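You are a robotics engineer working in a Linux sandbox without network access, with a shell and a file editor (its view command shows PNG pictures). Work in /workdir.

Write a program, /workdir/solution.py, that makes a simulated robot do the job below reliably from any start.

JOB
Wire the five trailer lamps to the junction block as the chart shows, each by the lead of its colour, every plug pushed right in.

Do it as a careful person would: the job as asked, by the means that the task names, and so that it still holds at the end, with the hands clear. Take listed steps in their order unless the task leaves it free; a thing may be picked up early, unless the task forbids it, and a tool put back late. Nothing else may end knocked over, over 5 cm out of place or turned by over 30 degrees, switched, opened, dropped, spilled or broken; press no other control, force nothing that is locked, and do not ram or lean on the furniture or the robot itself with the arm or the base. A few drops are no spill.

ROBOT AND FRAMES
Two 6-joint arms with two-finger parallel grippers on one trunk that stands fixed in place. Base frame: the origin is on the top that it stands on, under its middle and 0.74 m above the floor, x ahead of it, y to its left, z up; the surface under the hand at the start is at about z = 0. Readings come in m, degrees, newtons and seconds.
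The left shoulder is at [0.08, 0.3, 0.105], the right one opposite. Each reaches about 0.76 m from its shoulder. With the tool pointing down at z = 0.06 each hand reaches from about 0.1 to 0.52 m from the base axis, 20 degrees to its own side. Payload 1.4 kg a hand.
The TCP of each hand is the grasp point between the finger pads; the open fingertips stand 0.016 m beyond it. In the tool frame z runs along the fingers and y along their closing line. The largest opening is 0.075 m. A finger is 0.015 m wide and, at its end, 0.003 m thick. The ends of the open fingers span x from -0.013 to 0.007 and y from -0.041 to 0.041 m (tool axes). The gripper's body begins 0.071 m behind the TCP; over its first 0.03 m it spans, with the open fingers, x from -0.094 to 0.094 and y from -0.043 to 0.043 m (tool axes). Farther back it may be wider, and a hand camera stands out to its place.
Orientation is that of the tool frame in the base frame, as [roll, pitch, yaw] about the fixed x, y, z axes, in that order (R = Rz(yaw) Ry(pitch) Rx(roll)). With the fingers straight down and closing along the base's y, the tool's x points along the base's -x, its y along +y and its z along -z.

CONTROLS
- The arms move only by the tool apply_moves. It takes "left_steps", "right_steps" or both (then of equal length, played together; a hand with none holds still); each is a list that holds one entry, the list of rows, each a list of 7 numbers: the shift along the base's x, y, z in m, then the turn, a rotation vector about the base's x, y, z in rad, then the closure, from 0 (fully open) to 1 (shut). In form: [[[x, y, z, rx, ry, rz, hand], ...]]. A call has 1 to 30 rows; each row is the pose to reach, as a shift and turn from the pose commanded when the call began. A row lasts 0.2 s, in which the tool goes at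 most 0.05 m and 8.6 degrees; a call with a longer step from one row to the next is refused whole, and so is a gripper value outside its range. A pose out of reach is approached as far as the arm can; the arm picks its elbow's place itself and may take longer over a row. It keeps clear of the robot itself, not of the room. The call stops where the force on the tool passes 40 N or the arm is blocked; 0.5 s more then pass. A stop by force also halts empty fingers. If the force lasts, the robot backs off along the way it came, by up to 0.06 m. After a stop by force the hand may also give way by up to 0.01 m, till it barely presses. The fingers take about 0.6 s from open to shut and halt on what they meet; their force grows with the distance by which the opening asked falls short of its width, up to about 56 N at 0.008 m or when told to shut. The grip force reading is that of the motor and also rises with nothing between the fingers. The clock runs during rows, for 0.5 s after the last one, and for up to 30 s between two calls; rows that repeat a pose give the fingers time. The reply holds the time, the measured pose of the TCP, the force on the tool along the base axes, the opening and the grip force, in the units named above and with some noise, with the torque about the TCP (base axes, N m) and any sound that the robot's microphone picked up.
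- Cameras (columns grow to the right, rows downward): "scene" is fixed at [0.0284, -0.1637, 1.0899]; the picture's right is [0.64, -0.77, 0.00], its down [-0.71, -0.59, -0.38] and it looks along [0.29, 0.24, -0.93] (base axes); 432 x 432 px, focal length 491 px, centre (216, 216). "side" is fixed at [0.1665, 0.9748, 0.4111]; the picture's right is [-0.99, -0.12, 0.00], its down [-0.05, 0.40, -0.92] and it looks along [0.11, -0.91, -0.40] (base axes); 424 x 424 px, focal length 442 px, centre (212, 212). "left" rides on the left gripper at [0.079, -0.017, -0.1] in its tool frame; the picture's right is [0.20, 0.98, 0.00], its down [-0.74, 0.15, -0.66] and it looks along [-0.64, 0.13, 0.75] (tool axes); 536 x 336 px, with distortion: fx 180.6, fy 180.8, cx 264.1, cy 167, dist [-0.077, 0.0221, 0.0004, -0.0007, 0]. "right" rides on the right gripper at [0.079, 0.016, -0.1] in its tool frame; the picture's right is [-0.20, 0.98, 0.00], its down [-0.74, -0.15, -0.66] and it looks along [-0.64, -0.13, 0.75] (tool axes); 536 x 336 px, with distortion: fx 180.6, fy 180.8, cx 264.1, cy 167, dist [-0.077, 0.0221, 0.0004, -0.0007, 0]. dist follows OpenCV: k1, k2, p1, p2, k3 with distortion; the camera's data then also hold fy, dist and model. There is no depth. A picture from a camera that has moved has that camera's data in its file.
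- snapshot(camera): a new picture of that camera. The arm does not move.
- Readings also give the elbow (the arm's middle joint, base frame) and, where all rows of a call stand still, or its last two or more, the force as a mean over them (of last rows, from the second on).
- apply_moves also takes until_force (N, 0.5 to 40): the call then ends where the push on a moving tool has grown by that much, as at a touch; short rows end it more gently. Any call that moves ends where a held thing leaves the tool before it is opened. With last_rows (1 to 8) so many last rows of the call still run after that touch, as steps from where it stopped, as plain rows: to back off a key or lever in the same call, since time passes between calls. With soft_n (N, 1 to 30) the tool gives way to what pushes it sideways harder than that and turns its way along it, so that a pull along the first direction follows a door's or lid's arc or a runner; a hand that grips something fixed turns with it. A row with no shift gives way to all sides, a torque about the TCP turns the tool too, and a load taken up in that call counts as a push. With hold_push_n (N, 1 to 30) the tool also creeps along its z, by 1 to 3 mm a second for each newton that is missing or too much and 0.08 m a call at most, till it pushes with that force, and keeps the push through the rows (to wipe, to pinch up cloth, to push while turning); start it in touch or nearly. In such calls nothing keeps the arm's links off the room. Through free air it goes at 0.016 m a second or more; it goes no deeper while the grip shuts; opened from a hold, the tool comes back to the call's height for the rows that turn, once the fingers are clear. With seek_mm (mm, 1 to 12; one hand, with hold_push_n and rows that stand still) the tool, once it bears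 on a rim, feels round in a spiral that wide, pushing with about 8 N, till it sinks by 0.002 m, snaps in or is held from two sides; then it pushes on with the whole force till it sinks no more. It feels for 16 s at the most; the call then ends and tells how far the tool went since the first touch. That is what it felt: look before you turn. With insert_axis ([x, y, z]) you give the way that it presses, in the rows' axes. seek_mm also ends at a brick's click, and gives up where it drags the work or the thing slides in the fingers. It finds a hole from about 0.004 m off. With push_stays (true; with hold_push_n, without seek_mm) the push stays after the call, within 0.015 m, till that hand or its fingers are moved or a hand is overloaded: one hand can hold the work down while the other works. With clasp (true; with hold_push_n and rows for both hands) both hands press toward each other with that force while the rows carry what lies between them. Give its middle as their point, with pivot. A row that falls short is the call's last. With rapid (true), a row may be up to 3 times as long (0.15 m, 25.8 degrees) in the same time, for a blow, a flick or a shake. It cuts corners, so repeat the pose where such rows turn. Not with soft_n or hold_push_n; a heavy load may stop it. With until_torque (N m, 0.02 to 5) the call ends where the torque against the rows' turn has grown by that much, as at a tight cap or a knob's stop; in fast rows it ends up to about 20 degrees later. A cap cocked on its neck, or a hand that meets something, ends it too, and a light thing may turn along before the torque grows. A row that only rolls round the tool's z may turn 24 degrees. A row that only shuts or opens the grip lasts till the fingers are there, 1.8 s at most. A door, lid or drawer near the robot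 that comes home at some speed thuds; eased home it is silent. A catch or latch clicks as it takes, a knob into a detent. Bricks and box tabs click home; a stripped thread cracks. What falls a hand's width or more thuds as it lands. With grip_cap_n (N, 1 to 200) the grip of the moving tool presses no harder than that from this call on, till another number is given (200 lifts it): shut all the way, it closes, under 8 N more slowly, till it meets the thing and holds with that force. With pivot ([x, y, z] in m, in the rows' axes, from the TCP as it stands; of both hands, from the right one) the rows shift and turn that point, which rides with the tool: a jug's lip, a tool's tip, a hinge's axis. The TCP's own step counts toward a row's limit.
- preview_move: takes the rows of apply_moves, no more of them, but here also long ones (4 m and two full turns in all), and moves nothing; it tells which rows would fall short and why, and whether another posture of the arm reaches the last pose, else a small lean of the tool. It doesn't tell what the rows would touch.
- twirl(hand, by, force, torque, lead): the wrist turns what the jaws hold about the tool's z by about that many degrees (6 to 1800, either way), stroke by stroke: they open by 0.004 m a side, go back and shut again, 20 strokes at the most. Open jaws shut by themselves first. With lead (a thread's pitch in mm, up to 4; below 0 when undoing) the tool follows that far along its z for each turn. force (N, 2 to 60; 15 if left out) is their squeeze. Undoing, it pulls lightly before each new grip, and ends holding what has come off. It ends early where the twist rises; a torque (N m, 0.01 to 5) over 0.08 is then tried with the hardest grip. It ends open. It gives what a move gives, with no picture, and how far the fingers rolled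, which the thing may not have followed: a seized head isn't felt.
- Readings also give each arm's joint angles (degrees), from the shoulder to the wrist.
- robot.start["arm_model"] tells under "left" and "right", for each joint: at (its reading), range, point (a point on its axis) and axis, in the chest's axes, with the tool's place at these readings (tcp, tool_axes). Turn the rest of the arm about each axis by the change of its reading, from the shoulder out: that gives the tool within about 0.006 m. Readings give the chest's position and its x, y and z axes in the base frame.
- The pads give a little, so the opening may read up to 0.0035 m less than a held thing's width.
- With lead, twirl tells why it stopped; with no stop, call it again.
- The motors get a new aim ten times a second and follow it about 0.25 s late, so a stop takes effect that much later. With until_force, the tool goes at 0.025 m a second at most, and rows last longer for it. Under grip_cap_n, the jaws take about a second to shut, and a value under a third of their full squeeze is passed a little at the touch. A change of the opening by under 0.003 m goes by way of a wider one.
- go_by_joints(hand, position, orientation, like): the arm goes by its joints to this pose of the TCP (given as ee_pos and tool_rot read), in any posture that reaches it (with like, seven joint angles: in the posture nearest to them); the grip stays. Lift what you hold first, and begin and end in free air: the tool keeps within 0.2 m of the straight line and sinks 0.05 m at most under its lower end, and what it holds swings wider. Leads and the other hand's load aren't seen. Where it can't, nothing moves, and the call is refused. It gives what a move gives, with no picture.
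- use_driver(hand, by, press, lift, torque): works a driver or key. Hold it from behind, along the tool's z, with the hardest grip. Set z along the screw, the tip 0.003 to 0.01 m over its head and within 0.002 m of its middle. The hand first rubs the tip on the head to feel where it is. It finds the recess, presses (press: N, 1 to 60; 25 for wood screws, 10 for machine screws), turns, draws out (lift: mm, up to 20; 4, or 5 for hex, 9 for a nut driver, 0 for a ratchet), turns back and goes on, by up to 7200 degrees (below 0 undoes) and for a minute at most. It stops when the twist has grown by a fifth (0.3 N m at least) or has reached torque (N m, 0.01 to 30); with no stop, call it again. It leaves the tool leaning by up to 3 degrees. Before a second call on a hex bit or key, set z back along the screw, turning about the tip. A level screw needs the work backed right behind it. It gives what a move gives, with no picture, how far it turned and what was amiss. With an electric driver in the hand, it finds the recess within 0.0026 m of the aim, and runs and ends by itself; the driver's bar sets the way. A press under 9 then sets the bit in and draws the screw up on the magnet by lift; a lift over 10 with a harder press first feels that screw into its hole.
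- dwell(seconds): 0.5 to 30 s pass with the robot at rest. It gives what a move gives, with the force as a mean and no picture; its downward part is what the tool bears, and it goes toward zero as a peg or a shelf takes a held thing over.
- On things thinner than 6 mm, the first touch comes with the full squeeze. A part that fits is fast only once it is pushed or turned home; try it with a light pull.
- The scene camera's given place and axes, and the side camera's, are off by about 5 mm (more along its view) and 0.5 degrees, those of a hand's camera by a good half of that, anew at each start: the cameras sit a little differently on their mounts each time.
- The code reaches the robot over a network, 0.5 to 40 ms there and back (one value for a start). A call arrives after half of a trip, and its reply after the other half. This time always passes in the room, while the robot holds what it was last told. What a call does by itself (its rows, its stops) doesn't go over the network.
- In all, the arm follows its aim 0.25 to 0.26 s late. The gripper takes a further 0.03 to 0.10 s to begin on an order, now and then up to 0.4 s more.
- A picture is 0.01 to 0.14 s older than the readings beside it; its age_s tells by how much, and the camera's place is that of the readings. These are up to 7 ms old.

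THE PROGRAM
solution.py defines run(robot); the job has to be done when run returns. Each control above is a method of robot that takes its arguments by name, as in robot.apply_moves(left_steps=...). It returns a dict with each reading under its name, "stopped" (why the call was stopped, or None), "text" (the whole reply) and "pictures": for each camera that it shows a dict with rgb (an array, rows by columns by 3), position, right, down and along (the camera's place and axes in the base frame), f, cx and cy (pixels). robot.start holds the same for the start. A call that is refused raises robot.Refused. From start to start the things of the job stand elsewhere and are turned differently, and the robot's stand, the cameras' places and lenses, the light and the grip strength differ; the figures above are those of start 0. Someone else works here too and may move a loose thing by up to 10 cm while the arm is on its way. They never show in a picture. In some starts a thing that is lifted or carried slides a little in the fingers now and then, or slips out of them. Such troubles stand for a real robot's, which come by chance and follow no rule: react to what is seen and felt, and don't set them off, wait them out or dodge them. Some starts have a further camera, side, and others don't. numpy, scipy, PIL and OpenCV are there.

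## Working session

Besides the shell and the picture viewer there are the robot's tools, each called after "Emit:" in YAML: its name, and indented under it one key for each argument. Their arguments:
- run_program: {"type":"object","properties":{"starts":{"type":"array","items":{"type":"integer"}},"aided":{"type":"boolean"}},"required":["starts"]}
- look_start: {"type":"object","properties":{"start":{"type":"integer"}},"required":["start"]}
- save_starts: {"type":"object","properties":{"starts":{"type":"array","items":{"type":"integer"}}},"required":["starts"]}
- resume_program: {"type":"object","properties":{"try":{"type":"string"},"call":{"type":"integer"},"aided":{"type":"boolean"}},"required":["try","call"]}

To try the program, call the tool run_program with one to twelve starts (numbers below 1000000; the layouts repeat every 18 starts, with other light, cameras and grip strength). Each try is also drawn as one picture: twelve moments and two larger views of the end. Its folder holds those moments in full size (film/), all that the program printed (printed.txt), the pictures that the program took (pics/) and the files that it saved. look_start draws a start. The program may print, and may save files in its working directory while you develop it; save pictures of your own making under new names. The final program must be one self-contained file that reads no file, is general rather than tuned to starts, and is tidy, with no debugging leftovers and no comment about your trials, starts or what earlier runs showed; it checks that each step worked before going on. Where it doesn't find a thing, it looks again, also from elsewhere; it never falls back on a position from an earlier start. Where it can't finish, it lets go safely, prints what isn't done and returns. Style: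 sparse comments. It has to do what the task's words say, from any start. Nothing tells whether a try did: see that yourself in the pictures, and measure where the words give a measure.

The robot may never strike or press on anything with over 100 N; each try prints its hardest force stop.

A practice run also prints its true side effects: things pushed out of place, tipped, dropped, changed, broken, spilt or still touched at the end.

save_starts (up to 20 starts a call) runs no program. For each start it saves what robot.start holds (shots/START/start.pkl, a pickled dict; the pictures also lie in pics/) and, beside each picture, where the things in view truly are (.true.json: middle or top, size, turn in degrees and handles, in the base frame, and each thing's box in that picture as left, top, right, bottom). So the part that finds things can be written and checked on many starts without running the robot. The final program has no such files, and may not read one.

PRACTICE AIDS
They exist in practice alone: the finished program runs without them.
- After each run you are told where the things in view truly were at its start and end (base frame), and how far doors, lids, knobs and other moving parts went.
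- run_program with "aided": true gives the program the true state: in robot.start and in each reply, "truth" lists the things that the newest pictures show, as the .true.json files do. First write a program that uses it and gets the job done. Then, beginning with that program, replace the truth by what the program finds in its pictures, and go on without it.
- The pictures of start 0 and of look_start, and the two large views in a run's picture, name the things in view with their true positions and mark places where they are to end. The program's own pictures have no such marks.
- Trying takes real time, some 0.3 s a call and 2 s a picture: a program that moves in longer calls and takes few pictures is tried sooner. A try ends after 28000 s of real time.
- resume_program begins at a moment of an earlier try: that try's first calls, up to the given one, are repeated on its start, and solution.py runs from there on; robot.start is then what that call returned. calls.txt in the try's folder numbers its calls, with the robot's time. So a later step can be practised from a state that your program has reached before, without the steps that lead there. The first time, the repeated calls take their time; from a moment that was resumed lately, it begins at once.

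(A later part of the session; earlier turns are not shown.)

```bash
cd /workdir; cat src/a_base.py src/b_view.py src/c_board.py
```

```text
import itertools

import cv2
import numpy as np
from scipy import ndimage, sparse
from scipy.optimize import linear_sum_assignment
from scipy.sparse.csgraph import dijkstra
from scipy.spatial.transform import Rotation

HANDS = ("left", "right")
COLOURS = ("yellow", "white", "brown", "green", "blue")
X, Y, Z = np.eye(3)
DOWN = np.diag([-1.0, 1.0, -1.0])

# Plug, measured along its axis from the barrel's front face.
PIN, BARREL, BOOT = 0.0085, 0.0286, 0.0395
RADIUS = 0.0065
LEAD_RADIUS, LEAD_LENGTH = 0.0023, 0.55

# Sockets along the board, from the middle of the junction block; all lie in one upright plane.
SOCKETS = {
    "left tail": 0.3126, "left side": 0.1855,
    "1": 0.08, "2": 0.04, "3": 0.0, "4": -0.04, "5": -0.08,
    "plate": -0.1853, "right side": -0.3055, "right tail": -0.4320,
}
SOCKET_Z = 0.035
# Housings: socket at the middle, width, depth, height, colour of the lens.
HOUSINGS = (
    ("left tail", 0.120, 0.100, 0.072, "red"), ("left side", 0.076, 0.050, 0.072, "orange"),
    ("3", 0.222, 0.085, 0.060, None), ("plate", 0.072, 0.055, 0.072, None),
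    ("right side", 0.076, 0.050, 0.072, "orange"), ("right tail", 0.120, 0.100, 0.072, "red"),
)

# A finger in the tool frame: z, x of its flared edge, thickness. Its straight edge is at x = 0.007.
FINGER = np.array([(0.016, -0.0035, 0.0015), (0.010, -0.0102, 0.0028), (0.001, -0.0174, 0.0043),
                   (-0.013, -0.0263, 0.0067), (-0.030, -0.0376, 0.0137), (-0.047, -0.094, 0.024),
                   (-0.062, -0.094, 0.030)])
PALM = np.array(list(itertools.product((-0.085, 0.012), (-0.05, 0.05), (-0.062, -0.1))))
# Where the axis of a held plug crosses the pads, and how far behind the barrel's front that is.
PAD = np.array([0.0015, 0.0, 0.012])
HOLD = 0.017
# The fingers lean this far toward the pin, so that they clear the housings when the plug is home.
LEAN = 35


def unit(v):
    v = np.asarray(v, float)
    return v / (np.linalg.norm(v, axis=-1, keepdims=True) + 1e-12)


def turn(vec):
    return Rotation.from_rotvec(vec).as_matrix()


def turn_of(mat):
    return Rotation.from_matrix(mat).as_rotvec()


def about(axis, degrees):
    return turn(axis * np.radians(degrees))


def heading(v):
    return float(np.degrees(np.arctan2(v[1], v[0])))


def toward(degrees):
    return np.array([np.cos(np.radians(degrees)), np.sin(np.radians(degrees)), 0.0])


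def wrap(degrees):
    return (degrees + 180) % 360 - 180


def ramp(v, low, high):
    return np.clip((v - low) / (high - low), 0, 1)


def attitude(yaw, lean, roll=0.0):
    """Tool axes: the camera looks toward yaw, the fingers lean that way and roll about it."""
    return about(Z, yaw) @ about(X, roll) @ about(Y, -lean) @ DOWN


def angles(R):
    """Yaw, lean and roll of these tool axes."""
    yaw, roll, lean = Rotation.from_matrix(R @ DOWN).as_euler("ZXY", degrees=True)
    return np.array([yaw, -lean, roll])


def tip_depth(R, opening):
    """How far the lowest corner of the fingertips lies under the TCP."""
    return -min((R @ [x, side * (opening / 2 + 0.0007), 0.016])[2] for x in (-0.0035, 0.007) for side in (-1, 1))


def apart(a, b):
    """Distance across the table."""
    return np.linalg.norm((np.asarray(a) - b)[..., :2], axis=-1)


def grid(origin, across, down, columns, rows):
    return (np.asarray(origin, float) + np.arange(columns)[None, :, None] * np.asarray(across)
            + np.arange(rows)[:, None, None] * np.asarray(down))


def solve(residual, x, steps, rounds=6, soft=2.0):
    """Gauss-Newton; residual(x) gives the measured terms (robustly weighted) and the prior terms."""
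    x = np.array(x, float)
    for _ in range(rounds):
        data, prior = residual(x)
        r = np.r_[data, prior]
        jac = np.stack([(np.concatenate(residual(x + d)) - r) / d.sum() for d in np.diag(steps)], 1)
        w = np.r_[1 / (1 + (data / soft) ** 2), np.ones(len(prior))]
        x -= np.linalg.solve(jac.T @ (jac * w[:, None]), jac.T @ (w * r))
    return x


# How each lead changes the red, green and blue of the table under it.
TINT = {"yellow": (0.43, 0.29, -0.86), "white": (0.33, 0.51, 0.8), "brown": (-0.42, -0.64, -0.64),
        "green": (-0.79, -0.27, -0.54), "blue": (-0.8, -0.51, 0.26)}
# Weights on red, green and blue that are high on a plug of that colour and low beside it.
SIGNAL = {"yellow": (0.2, 1.8, -2.0), "green": (-2.5, 2.5, 0.0), "blue": (-1.2, 0.0, 1.2),
          "brown": (5.5, -4.0, -1.5), "white": (0.3, 0.4, 0.7)}
HUE = 2.5


class View:
    """A picture with its camera."""

    def __init__(self, picture):
        self.rgb = np.asarray(picture["rgb"], np.float32)
        self.p = np.array(picture["position"], float)
        u, _, vt = np.linalg.svd(np.array([picture[k] for k in ("right", "down", "along")], float).T)
        self.R = u @ vt
        self.K = np.array([[picture["f"], 0, picture["cx"] - 0.5],
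                           [0, picture.get("fy", picture["f"]), picture["cy"] - 0.5], [0, 0, 1.0]])
        self.dist = np.array(picture.get("dist", np.zeros(5)), float)
        self.own = np.zeros(self.rgb.shape[:2], np.float32)
        self.tone = self.rgb / self.table_colour()
        self.grey = self.tone.mean(2).astype(np.float32)
        self._masks, self._signals = None, {}

    def project(self, points, p=None, R=None):
        q = (np.asarray(points, float) - (self.p if p is None else p)) @ (self.R if R is None else R)
        depth = np.maximum(q[..., 2], 1e-4)
        x, y = q[..., 0] / depth, q[..., 1] / depth
        r = np.minimum(x * x + y * y, 6)
        k1, k2, p1, p2, k3 = self.dist
        f = 1 + r * (k1 + r * (k2 + r * k3))
        u = x * f + 2 * p1 * x * y + p2 * (r + 2 * x * x)
        v = y * f + p1 * (r + 2 * y * y) + 2 * p2 * x * y
        return np.stack([self.K[0, 0] * u + self.K[0, 2], self.K[1, 1] * v + self.K[1, 2]], -1)

    def rays(self, uv):
        flat = cv2.undistortPointsIter(np.asarray(uv, float).reshape(-1, 1, 2), self.K, self.dist,
                                       None, None, (3, 30, 1e-8))[:, 0]
        return unit(np.c_[flat, np.ones(len(flat))] @ self.R.T)

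    def inside(self, uv, margin=1):
        rows, columns = self.own.shape
        return ((uv[..., 0] >= margin) & (uv[..., 0] < columns - margin)
                & (uv[..., 1] >= margin) & (uv[..., 1] < rows - margin))

    def visible(self, uv):
        return self.inside(uv) & (self.sample(self.own, uv) < 0.3)

    def resolves(self, points):
        """Whether these points of the table are near enough, and seen steeply enough, to make out a plug."""
        distance = np.linalg.norm(points - self.p, axis=-1)
        return (distance < 0.0034 * self.K[0, 0]) & (self.p[2] - points[..., 2] > 0.22 * distance)

    @staticmethod
    def sample(image, uv, mode=cv2.INTER_LINEAR):
        uv = np.clip(uv, -10, 2000).astype(np.float32)
        if uv.ndim == 2:
            return cv2.remap(image, uv[None, :, 0], uv[None, :, 1], mode)[0]
        return cv2.remap(image, uv[..., 0], uv[..., 1], mode)

    def table_colour(self):
        uv = self.project(grid([0.0, -0.55, 0], 0.005 * X, 0.005 * Y, 90, 220))
        pixels = self.sample(self.rgb, uv)[self.inside(uv)] + 1
        for some in (pixels, self.rgb[::3, ::3].reshape(-1, 3) + 1):
            red, blue = np.log(some[:, 0] / some[:, 1]), np.log(some[:, 2] / some[:, 1])
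            tan = (red > 0.02) & (red < 0.3) & (blue < -0.08) & (blue > -0.45) & (some[:, 1] > 90)
            if tan.sum() > 100:
                return np.median(some[tan], 0)
        return np.median(some, 0)

    def mask(self, colour):
        """How much each pixel looks like that colour, from 0 to 1."""
        if self._masks is None:
            tone = cv2.GaussianBlur(self.tone, (0, 0), 0.6)
            light = np.maximum(tone[..., 1], 0.2)
            red = tone[..., 0] - tone[..., 1]
            blue = tone[..., 2] - tone[..., 1] - 0.1 * ramp(light, 1.0, 0.3)
            r, b = red / light, blue / light
            self._masks = {
                "yellow": ramp(b, -0.14, -0.34) * ramp(r, 0.3, 0.2) * ramp(r, -0.16, -0.06),
                "green": ramp(r, -0.1, -0.3) * ramp(b, 0.08, -0.02),
                "blue": ramp(b, 0.26, 0.5) * ramp(r, -0.04, -0.14),
                "brown": ramp(r, 0.11, 0.23) * ramp(r, 0.65, 0.5) * ramp(b, -0.42, -0.3) * ramp(b, 0.16, 0.06),
                "white": (ramp(blue, 0.04, 0.11) * ramp(b, 0.36, 0.27) * ramp(light, 0.55, 0.85)
                          * ramp(np.abs(r + 0.05), 0.2, 0.14)),
                "red": ramp(r, 0.9, 1.3) * ramp(b, -0.1, 0.05) * ramp(red, 0.25, 0.4),
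                "orange": ramp(r, 0.3, 0.45) * ramp(b, -0.2, -0.35) * ramp(red, 0.25, 0.35),
            }
            self._masks["white"] *= 1 - ramp(ndimage.maximum_filter(b, 5), 0.36, 0.46) * ramp(light, 1.2, 1.0)
        return self._masks[colour].astype(np.float32)

    def leads(self):
        """Like the masks, but also for leads so thin that they only tint the table."""
        smooth = cv2.GaussianBlur(self.tone, (0, 0), 1.1)
        ground = cv2.medianBlur(np.clip(smooth * 128, 0, 255).astype(np.uint8), 17) / 128
        tint = (smooth - ground) / np.maximum(ground, 0.3)
        tint -= 0.6 * tint.mean(2, keepdims=True)
        strong = ramp(np.linalg.norm(tint, axis=2), 0.025, 0.08) * ramp(np.abs(ground - 1).max(2), 0.6, 0.45)
        ways = unit(tint)
        thin = {colour: strong * ramp(ways @ unit(np.subtract(way, 0.6 * np.mean(way))), 0.9, 0.96) for colour, way in TINT.items()}
        return {colour: np.maximum(shown, (colour != "white") * self.mask(colour)).astype(np.float32) for colour, shown in thin.items()}

    def signals(self, colour):
        """Pictures that are high on a plug of that colour and low beside it; white needs its hue as well."""
        if colour not in self._signals:
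            signals = [self.tone @ np.array(SIGNAL[colour])]
            if colour == "white":
                tone = cv2.GaussianBlur(self.tone, (0, 0), 0.5)
                signals.append(HUE * (tone[..., 2] - tone[..., :2].mean(2)) / (tone.mean(2) + 0.05))
            self._signals[colour] = [signal.astype(np.float32) for signal in signals]
        return self._signals[colour]

    def clutter(self, but):
        return np.max([self.mask(colour) for colour in COLOURS if colour != but], 0)

    def hide(self, points):
        uv = np.round(self.project(points) * 8).astype(np.int32)
        cv2.fillConvexPoly(self.own, cv2.convexHull(uv), 1.0, cv2.LINE_8, 3)

    def hide_ball(self, centre, radius):
        across = unit(np.cross(centre - self.p, self.R[:, 1]))
        rim = centre + radius * np.array([turn(unit(centre - self.p) * a) @ across for a in np.arange(12) * np.pi / 6])
        if (unit(rim - self.p) @ self.R[:, 2]).min() > 0.15:
            self.hide(rim)

    def hide_gripper(self, tcp, tool, width):
        for side in (-1, 1):
            rings = [[(x, side * (width / 2 + y), z) for x, y in ((flare, 0), (0.007, 0), (0.007, thick), (flare, thick / 2))]
                     for z, flare, thick in FINGER]
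            for a, b in zip(rings, rings[1:]):
                self.hide(tcp + np.array(a + b) @ tool.T)
        self.hide(tcp + PALM @ tool.T)
        self.own = cv2.dilate(self.own, np.ones((3, 3), np.uint8))

    def drops(self, signals, uv, normal, reach):
        """How steeply the signals fall at steps along each normal: the steps, their pixels and the falls."""
        steps = np.arange(-reach - 2, reach + 2.01, 0.5)
        line = uv[:, None] + steps[None, :, None] * normal[:, None]
        sideways = normal[:, None, ::-1] * [0.6, -0.6]
        profiles = [sum(self.sample(signal, line + k * sideways, cv2.INTER_CUBIC) for k in (-1, 0, 1)) / 3 for signal in signals]
        return steps, line, np.maximum(-2 * ndimage.gaussian_filter1d(profiles, 1.3, axis=2, order=1, mode="nearest"), 0).sum(0)

    def align(self, signals, uv, normal, reach):
        """The shift that lays this whole outline on falls of the signals."""
        steps, _, drop = self.drops(signals, uv, normal, reach)
        shifts = np.array([shift for shift in itertools.product(steps, steps) if np.hypot(*shift) <= reach])
        at = np.round((shifts @ normal.T - steps[0]) / 0.5).astype(int)
        merit = np.sqrt(np.minimum(drop, 0.2) + 0.01)[np.arange(len(uv)), at].mean(1)
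        return shifts[np.argmax(merit * (1 - 0.1 * np.sum(shifts ** 2, 1) / reach ** 2))]

    def edges(self, signals, uv, normal, reach, weight=None):
        """Where the signals fall most along each normal: the pixels, the falls and the weights just inside."""
        steps, line, drop = self.drops(signals, uv, normal, reach)
        inner = np.ones_like(drop) if weight is None else self.sample(weight, line - 1.5 * normal[:, None])
        merit = drop * (0.25 + inner) * np.exp(-0.5 * (steps / reach) ** 2)
        n, k = np.arange(len(uv)), 3 + np.argmax(merit[:, 3:-3], 1)
        for _ in range(2):
            k = k + np.argmax(drop[n[:, None], k[:, None] + [-1, 0, 1]], 1) - 1
        a, b, c = drop[n, k - 1], drop[n, k], drop[n, k + 1]
        offset = steps[k] + 0.5 * np.clip(0.5 * (c - a) / np.maximum(2 * b - a - c, 1e-6), -1, 1)
        return uv + offset[:, None] * normal, b * self.inside(uv, 3), inner[n, k]


def peak(score):
    """Sub-pixel row and column of the highest inner value, or None if it lies on the border."""
    i, j = np.unravel_index(np.argmax(score), score.shape)
    if not (0 < i < score.shape[0] - 1 and 0 < j < score.shape[1] - 1):
        return None
    top = 2 * score[i, j] + 1e-9
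    return (i + 0.5 * (score[i + 1, j] - score[i - 1, j]) / (top - score[i + 1, j] - score[i - 1, j]),
            j + 0.5 * (score[i, j + 1] - score[i, j - 1]) / (top - score[i, j + 1] - score[i, j - 1]))


class Board:
    """The row of lamps and the block: x runs into the sockets, y to the left."""

    PIXEL = 0.0005
    RING = np.exp(-((np.hypot(*np.mgrid[-18:19, -18:19]) * PIXEL - 0.0056) / 0.0014) ** 2).astype(np.float32)

    def __init__(self, origin, yaw):
        self.origin, self.yaw = np.array(origin, float), yaw
        self.labels, self.sharpness = {}, {}
        self.filled = {}

    @property
    def R(self):
        return about(Z, self.yaw)

    def world(self, local):
        return self.origin + np.asarray(local, float) @ self.R.T

    def local(self, points):
        return (np.asarray(points, float) - self.origin) @ self.R

    def socket(self, name):
        return self.world([0, SOCKETS[name], SOCKET_Z])

    @classmethod
    def from_lenses(cls, views):
        """Coarse place from the red and orange lenses, or None."""
        step, best = 0.004, (0, None)
        for yaw in range(-12, 13, 2):
            points = grid([0.2, -0.8, 0.069], step * Y, step * X, 400, 130) @ about(Z, yaw).T
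            total = 0
            for colour in ("red", "orange"):
                seen = sum(v.sample(v.mask(colour), v.project(points)) for v in views)
                seen = np.minimum(seen, 1.5).astype(np.float32)
                for name, width, depth, _, lens in HOUSINGS:
                    if lens == colour:
                        mean = cv2.blur(seen, (round((width - 0.008) / step), round((depth - 0.008) / step)))
                        total = total + np.roll(mean, (-round(depth / 2 / step), -round(SOCKETS[name] / step)), (0, 1))
            at = np.unravel_index(np.argmax(total), total.shape)
            if total[at] - 0.01 * abs(yaw) > best[0]:
                best = (total[at] - 0.01 * abs(yaw), cls(points[at] * [1, 1, 0], yaw))
        return best[1] if best[0] > 1.2 else None

    def face(self, view, y, z, columns, rows, pose=()):
        """The front plane round (y, z) as a flat grey picture, and which of it can be seen."""
        corner = [0, y + (columns - 1) / 2 * self.PIXEL, z + (rows - 1) / 2 * self.PIXEL]
        uv = view.project(self.world(grid(corner, -self.PIXEL * Y, -self.PIXEL * Z, columns, rows)), *pose)
        return view.sample(view.grey, uv, cv2.INTER_CUBIC), view.visible(uv)

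    def match(self, view, pose, y, z, patch, reach):
        """Pixel at which a patch of the front plane shows, or None."""
        rows, columns = patch.shape
        image, seen = self.face(view, y, z, columns + 2 * reach, rows + 2 * reach, pose)
        seen = ndimage.minimum_filter(seen, 5)[reach:-reach, reach:-reach]
        if seen.mean() < (0.75 if patch is self.RING else 0.35) or patch[seen].std() < 0.5 * patch.std():
            return None
        score = np.nan_to_num(cv2.matchTemplate(image, patch, cv2.TM_CCOEFF_NORMED, mask=seen.astype(np.uint8)))
        at = peak(score)
        if at is None or score.max() < (0.62 if patch is self.RING else 0.8):
            return None
        point = self.world([0, y - (at[1] - reach) * self.PIXEL, z - (at[0] - reach) * self.PIXEL])
        return view.project(point, *pose)

    def candidates(self, view):
        """Pixels that look like a socket's ring or a known label: {feature: (place, pixels, evidence)}."""
        image, seen = self.face(view, -0.06, SOCKET_Z, 1800, 200)
        found = {}
        for key, (y, z, patch) in [("ring", (0, 0, self.RING))] + list(self.labels.items()):
            middle = round((0.39 - y) / self.PIXEL)
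            low, high = (0, 1800) if key == "ring" else (max(middle - 90, 0), min(middle + 90, 1800))
            if seen[:, low:high].mean() < 0.1:
                continue
            score = cv2.matchTemplate(image[:, low:high], patch, cv2.TM_CCOEFF_NORMED)
            floor = 0.55 if key == "ring" else 0.75
            i, j = np.nonzero((score == ndimage.maximum_filter(score, 13)) & (score > floor))
            rows, columns = i + patch.shape[0] // 2, j + low + patch.shape[1] // 2
            keep = seen[rows, columns]
            if not keep.any():
                continue
            local = np.c_[0 * rows, -0.06 + (899.5 - columns) * self.PIXEL, SOCKET_Z + (99.5 - rows) * self.PIXEL]
            hits = view.project(self.world(local[keep])), score[i, j][keep] - floor
            if key == "ring":
                found.update({name: (self.socket(name), hits[0], 2 + 16 * hits[1]) for name in SOCKETS})
            else:
                found[key] = (self.world([0, y, z]), hits[0], 1 + 12 * hits[1])
        return found

    def locate(self, view, pivot, close=False):
        """Corrects the view's camera pose against the board. Gives the features used, if any."""
        sigma = np.repeat((0.006, 0.0012) if close else (0.035, 0.009), 3)
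        p0, R0 = view.p.copy(), view.R.copy()

        def pose(x):
            tilt = turn(x[:3] * sigma[:3])
            return pivot + tilt @ (p0 - pivot) + x[3:] * sigma[3:], tilt @ R0

        x = np.zeros(6) if close else self.search(view, pose)
        if x is None:
            return []
        features = {name: (y, SOCKET_Z, self.RING) for name, y in SOCKETS.items() if name not in self.filled}
        features.update(self.labels)
        for reach in (9, 5):
            hits = {k: self.match(view, pose(x), *v, reach) for k, v in features.items()}
            keys = [k for k in hits if hits[k] is not None]
            if not keys:
                return []
            places = np.array([self.world([0, *features[k][:2]]) for k in keys])
            pixels = np.array([hits[k] for k in keys])
            x = solve(lambda x: ((view.project(places, *pose(x)) - pixels).ravel() / 0.3, x), x, [0.01] * 6, 4)
        view.p, view.R = pose(x)
        return [k for k, miss in zip(keys, np.linalg.norm(view.project(places) - pixels, axis=1)) if miss < 1.0]

    def search(self, view, pose):
        found = [v for k, v in self.candidates(view).items() if k not in self.filled]
        if not found:
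            return None
        places = np.array([v[0] for v in found])
        base = view.project(places)
        jac = np.stack([(view.project(places, *pose(d)) - base) / 0.1 for d in 0.1 * np.eye(6)], -1)
        pairs = [(n, uv - base[n], gain) for n, v in enumerate(found) for uv, gain in zip(*v[1:])]
        owner, shift, gain = (np.array(column) for column in zip(*pairs))
        return self.associate(jac[owner], shift, gain, owner)

    @staticmethod
    def associate(jac, shift, gain, owner):
        """The pose change that best explains the candidates, grown greedily from each likely one."""
        def fits(x, cov):
            spread = jac @ cov @ jac.transpose(0, 2, 1) + 1.5 ** 2 * np.eye(2)
            miss = shift - jac @ x
            inverse = np.linalg.inv(spread)
            return np.einsum("ni,nij,nj->n", miss, inverse, miss), miss, inverse

        first = fits(np.zeros(6), np.eye(6))[0]
        best = (0, None)
        for seed in np.argsort(first / 2 - gain)[:25]:
            x, cov, total, n = np.zeros(6), np.eye(6), 0, seed
            free = np.ones(len(owner), bool)
            cost, miss, inverse = fits(x, cov)
            while free[n] and cost[n] < 14:
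                total += gain[n] - cost[n] / 2
                kalman = cov @ jac[n].T @ inverse[n]
                x, cov = x + kalman @ miss[n], cov - kalman @ jac[n] @ cov
                free &= owner != owner[n]
                cost, miss, inverse = fits(x, cov)
                n = np.argmax(np.where(free & (cost < 14), gain - cost / 2, -99))
                if gain[n] < cost[n] / 2:
                    break
            if total > best[0]:
                best = (total, x)
        return best[1]

    def learn_labels(self, view, rings):
        """Keeps the print over these rings as patches, to steer by once plugs hide the rings."""
        for name in rings:
            for offset in (0.0,) if name.isdigit() else (-0.02, 0.0, 0.02):
                y, z = SOCKETS[name] + offset, SOCKET_Z + (0.018 if name.isdigit() else 0.014)
                ray = self.world([0, y, z]) - view.p
                sharpness = (ray @ self.R[:, 0]) / (ray @ ray)
                image, seen = self.face(view, y, z, 41, 35 if name.isdigit() else 27)
                if seen.all() and image.std() > 0.05 and sharpness > self.sharpness.get((name, offset), 2.0):
                    self.sharpness[name, offset] = sharpness
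                    self.labels[name, offset] = (y, z, image)
```

```bash
cd /workdir; cat src/d_plug.py
```

```text
# Where the barrel's shaded rear rim seems to lie, and by how many pixels blur swells an outline.
REAR = {"yellow": 0.0283, "green": 0.027, "blue": 0.0261, "brown": 0.0294, "white": 0.026}
SWELL = {"yellow": 0.45, "green": 0.6, "blue": 0.55, "brown": -0.1, "white": 0.7}


class Plug:
    """front: middle of the barrel's front face; axis: the way that the pin points."""

    def __init__(self, colour, front, axis, score=0.0):
        self.colour, self.front, self.axis, self.score = colour, np.array(front, float), unit(axis), score
        self.view = None

    def at(self, behind):
        return self.front - np.multiply.outer(behind, self.axis)

    @property
    def middle(self):
        return self.at(BARREL / 2)

    @property
    def pitch(self):
        return float(np.degrees(np.arcsin(self.axis[2])))

    def moved(self, shift, R):
        return Plug(self.colour, shift + R @ self.front, R @ self.axis, self.score)

    def outline(self, eye, from_behind):
        """Points on the outline as seen from eye, a way out of the plug at each, and which of them show."""
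        off = eye - self.front
        lengthwise = off @ self.axis
        off = off - lengthwise * self.axis
        near, side = unit(off), unit(np.cross(self.axis, off))
        edge = np.arccos(min(RADIUS / (np.linalg.norm(off) + 1e-9), 0.9))
        far = 0.0 if from_behind else np.pi
        front = np.radians([-66, -48, -30, -12, 12, 30, 48, 66] if from_behind else [-70, -55, -40, 40, 55, 70])
        rear = np.radians([-72, -58, -44, -30, 30, 44, 58, 72])
        stations = np.linspace(0.002, BARREL - 0.002, 7)
        boot = np.tile([0.006, 0.008, 0.010], 2)
        behind = np.r_[0 * front, 0 * rear + REAR[self.colour], stations, stations, BARREL + boot]
        radius = np.r_[np.full(len(front) + len(rear) + 14, RADIUS), boot_radius(boot)]
        angle = np.r_[far + front, np.pi - far + rear, np.repeat([edge, -edge], 7), np.repeat([edge, -edge], 3)]
        out = np.outer(np.cos(angle), near) + np.outer(np.sin(angle), side)
        points = self.at(behind) + radius[:, None] * out
        along = np.tile(self.axis, (len(angle), 1))
        ends = len(front) + len(rear)
        along[:ends] = np.cross(self.axis, out[:ends])
        out[:len(front)] += self.axis
        out[len(front):ends] -= self.axis
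        normal = unit(np.cross(along, points - eye))
        slope = np.linalg.norm(off) / (abs(lengthwise + BARREL) + 1e-6)
        shows = np.ones(len(angle), bool)
        shows[len(front):ends] = RADIUS * np.abs(np.sin(rear)) > boot_radius(RADIUS * np.cos(rear) / slope) + 0.001
        shows[-6:] = np.hypot(boot * slope, boot_radius(boot)) > RADIUS + 0.001
        return points, normal * np.sign(np.sum(normal * out, 1))[:, None], shows


def boot_radius(behind):
    return np.maximum(0.0047 - 0.165 * behind, LEAD_RADIUS)


def fit_plug(view, make, count, search, hidden=None):
    """Fits the plug's outline; make(x) gives the plug for count numbers that are each about 0 +- 1."""
    x = np.zeros(count)
    first = make(x)
    from_behind = (view.p - first.middle) @ first.axis < 0

    def residual(x):
        uv = view.project(make(x).outline(view.p, from_behind)[0])
        return (np.sum((uv - pixels) * normal, 1) + SWELL[first.colour]) * sure / 0.5, x

    signals = view.signals(first.colour)
    for stage, reach in enumerate((search, 2.5, 1.5, 1.5)):
        points, out, shows = make(x).outline(view.p, from_behind)
        if hidden:
            shows &= ~hidden(points)
        uv = view.project(points)
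        normal = unit(view.project(points + 0.0005 * out) - uv)
        if stage:
            pixels, drop, own = view.edges(signals, uv, normal, reach, view.mask(first.colour))
            sure = ramp(drop, 0.015, 0.12) * (0.4 + 0.6 * own) * shows
        else:
            pixels, sure = uv + view.align(signals, uv[shows], normal[shows], reach), 0.5 * shows
        x = solve(residual, x, [0.01] * count, 3, soft=reach)
    plug = make(x)
    miss = residual(x)[0] * 0.5 / np.maximum(sure, 1e-6)
    plug.score = float(np.sum(np.minimum(2 * sure, 1) * (np.abs(miss) < 0.9)) / max(shows.sum(), 12))
    return plug


def on_table(view, guess, height=0.002, search=3, pitch=None, slack=2.5):
    """Refines a plug that lies at about the guessed height and pitch."""
    ray = guess.middle - view.p
    ray = ray / max(-ray[2], 0.01)
    size = 4 * np.linalg.norm(guess.middle - view.p) / view.K[0, 0]
    pitch = guess.pitch if pitch is None else pitch

    def make(x):
        axis = unit(toward(heading(guess.axis) + 10 * x[2]) + np.tan(np.radians(pitch + slack * x[4])) * Z)
        middle = guess.middle + 2 * size * np.array([x[0], x[1], 0]) + height * x[3] * ray
        return Plug(guess.colour, middle + axis * BARREL / 2, axis)

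    return fit_plug(view, make, 5, search)


def follow(view, plug, height):
    """The same plug on the table in a later picture."""
    fit = on_table(view, plug, height, 6)
    return fit if fit.score > 0.55 else max(fit, on_table(view, plug, height, 13), key=lambda p: p.score)


def in_hand(view, tcp, tool, held, slack=(0.003, 0.002, 5.0)):
    """Refines a held plug, in the tool's frame; slack: how far it may have slid along, across and turned."""
    eye = (view.p - tcp) @ tool
    across = np.cross(held.axis, Y)

    def make(x):
        axis = about(Y, slack[2] * x[2]) @ held.axis
        pad = held.at(HOLD) + slack[0] * x[0] * held.axis + slack[1] * x[1] * across + 0.0004 * x[3] * Y
        return Plug(held.colour, pad + HOLD * axis, axis).moved(tcp, tool)

    def hidden(points):
        points = (points - tcp) @ tool
        behind = np.zeros(len(points), bool)
        for y in (0.005, 0.0065, 0.009):
            x, _, z = (eye + (points - eye) * ((y * np.sign(eye[1]) - eye[1]) / (points[:, 1] - eye[1]))[:, None]).T
            behind |= (z < 0.0165) & (x < 0.008) & (x > np.interp(-z, -FINGER[:, 0], FINGER[:, 1])) & (z < points[:, 2] + 0.003)
        return behind

    return fit_plug(view, make, 4, 3, hidden).moved(-tool.T @ tcp, tool.T)


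def as_held(view, tcp, tool, held):
    """The held plug as this picture shows it, even if it has slid or tipped; unchanged if it can't be made out."""
    best = in_hand(view, tcp, tool, held)
    if best.score < 0.55:
        for slide, tip in ((0.007, 0), (-0.007, 0), (0, 14), (0, -14), (0, 28), (0, -28)):
            axis = about(Y, tip) @ held.axis
            fit = in_hand(view, tcp, tool, Plug(held.colour, held.at(HOLD - slide) + HOLD * axis, axis))
            best = fit if fit.score > best.score + 0.06 else best
    return best if best.score > 0.45 else Plug(held.colour, held.front, held.axis, best.score)


def in_socket(view, board, name, colour):
    """The plug that sits in this socket, wholly or partly."""
    def make(x, gap):
        axis = board.R @ unit([1, 0.07 * x[1], 0.07 * x[2]])
        return Plug(colour, board.socket(name) + 0.0005 * board.R @ [0, x[3], x[4]] - (gap + 0.002 * x[0]) * axis, axis)

    fits = [fit_plug(view, lambda x: make(x, gap), 5, 2) for gap in (0.0, 0.005)]
    return max(fits, key=lambda plug: plug.score)


def likeness(view, plugs):
    """How well each plug's shape matches its colour's mask: a filled barrel, a bare rim, a lead behind."""
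    front = np.array([p.front for p in plugs])[:, None]
    axis = np.array([p.axis for p in plugs])[:, None]
    ray = unit(front - axis * BARREL / 2 - view.p)
    side = unit(np.cross(axis, ray))
    slant = np.abs(np.sum(axis * ray, -1, keepdims=True))
    bulge = RADIUS * np.minimum(slant / np.sqrt(1.001 - slant ** 2), 3)

    def shown(behind, across, swell=0):
        behind, across = (np.array(v, float)[None, :, None] for v in zip(*itertools.product(behind, across)))
        uv = view.project(front - axis * (behind + swell * bulge) + side * across)
        return view.sample(view.mask(plugs[0].colour), uv), view.visible(uv)

    def mean(value, seen):
        return (value * seen).sum(1) / np.maximum(seen.sum(1), 1)

    body, body_seen = shown(np.linspace(0.003, 0.026, 6), (-0.004, 0, 0.004))
    rim = mean(*shown((0.004, 0.014, 0.024), (-0.012, 0.012)))
    ahead = mean(*shown((-0.006, -0.012, -0.018), (-0.003, 0, 0.003), -1))
    neck = mean(*shown((0.040, 0.048), (-0.008, 0.008), 1))
    lead, lead_seen = shown((0.034, 0.040, 0.047, 0.054), (-0.002, 0, 0.002))
    lead = mean(lead.reshape(-1, 4, 3).max(2), lead_seen[:, 1::3])
    fill = mean(body, body_seen) * ramp(body_seen.mean(1), 0.3, 0.8)
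    return fill * (0.65 + 0.35 * np.minimum(lead / np.maximum(0.8 * fill, 0.1), 1)) - 0.8 * rim - 0.6 * ahead - 0.4 * neck


def find_plugs(view, colour, plausible, middle=(0.27, 0.0, RADIUS), span=(0.27, 0.68)):
    """The plugs of that colour that lie on the table in this picture, likeliest first."""
    step = 0.002
    points = grid(np.subtract(middle, [*span, 0]), step * Y, step * X, round(2 * span[1] / step), round(2 * span[0] / step))
    uv = view.project(points)
    mask = view.sample(view.mask(colour), uv) * view.visible(uv)
    blob = cv2.GaussianBlur(mask, (0, 0), 2.2) - 0.7 * cv2.GaussianBlur(mask, (0, 0), 8)
    tops = (blob == ndimage.maximum_filter(blob, 9)) & (blob > 0.22) & view.resolves(points)
    spots = (spot for spot in points[tops][np.argsort(-blob[tops])] if plausible(spot, colour))
    found = []
    for spot in itertools.islice(spots, 7):
        guesses = [Plug(colour, spot + toward(a) * (BARREL / 2 + slide), toward(a))
                   for a in range(0, 360, 12) for slide in (-0.008, -0.004, 0, 0.004, 0.008)]
        scores = likeness(view, guesses)
        if scores.max() < 0.2:
            continue
        plug = on_table(view, guesses[np.argmax(scores)])
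        plug.score = float(likeness(view, [plug])[0] * (0.5 + 0.5 * plug.score))
        plug.view = view
        if plug.score > 0.25:
            found.append(plug)
    found.sort(key=lambda p: -p.score)
    return [p for n, p in enumerate(found) if all(apart(p.middle, q.middle) > 0.02 for q in found[:n])]


def on_lead(view, colour, point, axis, reach):
    """The nearby stretch of that lead: a point on it, its direction and how well it shows."""
    offsets, turns = np.arange(-reach, reach + 1e-4, 0.0007), np.arange(-30, 31, 5)
    ways = np.array([about(Z, t) @ axis for t in turns])
    centres = point + np.outer(offsets, np.cross(Z, axis))
    line = centres[:, None, None] + ways[None, :, None] * np.linspace(-0.012, 0.012, 9)[:, None]
    shown = view.sample(view.mask(colour), view.project(line.reshape(-1, 9, 3))).mean(1).reshape(len(offsets), -1)
    merit = ndimage.gaussian_filter(shown, (2.5, 0.7)) * (1 - 0.3 * (offsets / reach) ** 2)[:, None]
    i, j = np.unravel_index(np.argmax(merit), merit.shape)
    return centres[i], ways[j], shown[i, j]


def room(view, colour, point, axis, radius):
    """How far from this point of a lead the next thing lies, on its right and on its left."""
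    offsets = np.arange(radius + 0.001, 0.025, 0.001)
    free = []
    for side in (-1, 1):
        uv = view.project(grid(point - 0.007 * axis - (radius - LEAD_RADIUS) * Z + side * offsets[0] * np.cross(Z, axis),
                               0.002 * axis, side * 0.001 * np.cross(Z, axis), 7, len(offsets)))
        own = view.sample(view.mask(colour), uv) * (offsets > radius + 0.006)[:, None]
        taken = np.sort(np.maximum(view.sample(view.clutter(colour), uv), own), 1)[:, -2] > 0.4
        free.append(offsets[np.argmax(taken)] if taken.any() else 0.025)
    return np.array(free)


class Bench:
    """The table from above, put together from several pictures."""

    STEP = 0.004

    def __init__(self, views, board):
        self.views = views
        self.points = grid([0.04, -0.68, LEAD_RADIUS], self.STEP * Y, self.STEP * X, 341, 120)
        fine = self.points[:, :, None] + 0.001 * np.array([(-1, -1, 0), (-1, 1, 0), (1, -1, 0), (1, 1, 0)])
        clear = board.local(self.points)[..., 0] < -0.008
        self.seen = np.zeros(clear.shape, bool)
        self.shown = {colour: np.zeros(clear.shape, np.float32) for colour in COLOURS}
        for view in views:
            uv = view.project(fine).reshape(len(fine), -1, 2)
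            good = view.visible(uv).reshape(fine.shape[:3]).all(2) & view.resolves(self.points) & clear
            self.seen |= good
            for colour, mask in view.leads().items():
                self.shown[colour] = np.maximum(self.shown[colour], view.sample(mask, uv).reshape(fine.shape[:3]).max(2) * good)

    def others(self, colour):
        return np.max([shown for other, shown in self.shown.items() if other != colour], 0) > 0.4

    def clearance(self, colour, points):
        """How far each of these points is from the nearest lead of another colour."""
        free = ndimage.distance_transform_edt(~self.others(colour)).astype(np.float32) * self.STEP
        return View.sample(free, (points - self.points[0, 0])[..., 1::-1] / self.STEP)

    def trace(self, colour, start):
        """Points every 5 mm along that lead from start on, across hidden stretches, as far as it shows."""
        doubt = ramp(self.shown[colour], 0.5, 0.1) * np.where(self.seen & ~self.others(colour), 8.0, 1.0)
        index = np.arange(doubt.size).reshape(doubt.shape)
        rows, columns = doubt.shape
        links = [(index[:rows - i, max(-j, 0):columns - max(j, 0)].ravel(), index[i:, max(j, 0):columns + min(j, 0)].ravel(),
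                  np.hypot(i, j) * self.STEP) for i, j in ((0, 1), (1, -1), (1, 0), (1, 1))]
        a, b = (np.concatenate([link[k] for link in links]) for k in (0, 1))
        length = np.concatenate([np.full(len(link[0]), link[2]) for link in links])
        toll = length * (1 + doubt.flat[a] + doubt.flat[b])
        first = int(np.argmin(apart(self.points, start)))
        cost, before = dijkstra(sparse.csr_matrix((toll, (a, b)), (doubt.size,) * 2), False, first, True, limit=1.3)
        points, support = self.points.reshape(-1, 3), np.zeros(doubt.size)
        for n in np.argsort(cost)[1:np.isfinite(cost).sum()]:
            support[n] = support[before[n]] + self.STEP * (1 - min(doubt.flat[n] * 1.2, 3))
        chain = [int(np.argmax(support))]
        while before[chain[-1]] >= 0:
            chain.append(before[chain[-1]])
        line = ndimage.gaussian_filter1d(points[chain[::-1]], 1.5, axis=0, mode="nearest")
        run = np.r_[0, np.cumsum(apart(line[1:], line[:-1]))]
        return np.stack([np.interp(np.arange(0, run[-1] + 1e-6, 0.005), run, column) for column in line.T], 1)

    def shows(self, colour, points):
        return View.sample(ndimage.maximum_filter(self.shown[colour], 3), (points - self.points[0, 0])[..., 1::-1] / self.STEP)

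    def loose_end(self, colour, known):
        """A stand-in for a plug that doesn't show: where its lead goes out of sight, away from the known end."""
        likeliest = self.points.reshape(-1, 3)[np.argmax(ndimage.gaussian_filter(self.shown[colour], 4))]
        line = self.trace(colour, self.trace(colour, likeliest)[-1] if known is None else known)
        if len(line) < 12:
            return None
        axis = unit(line[-1] - line[-6])
        return Plug(colour, line[-1] + BOOT * axis, axis)
```

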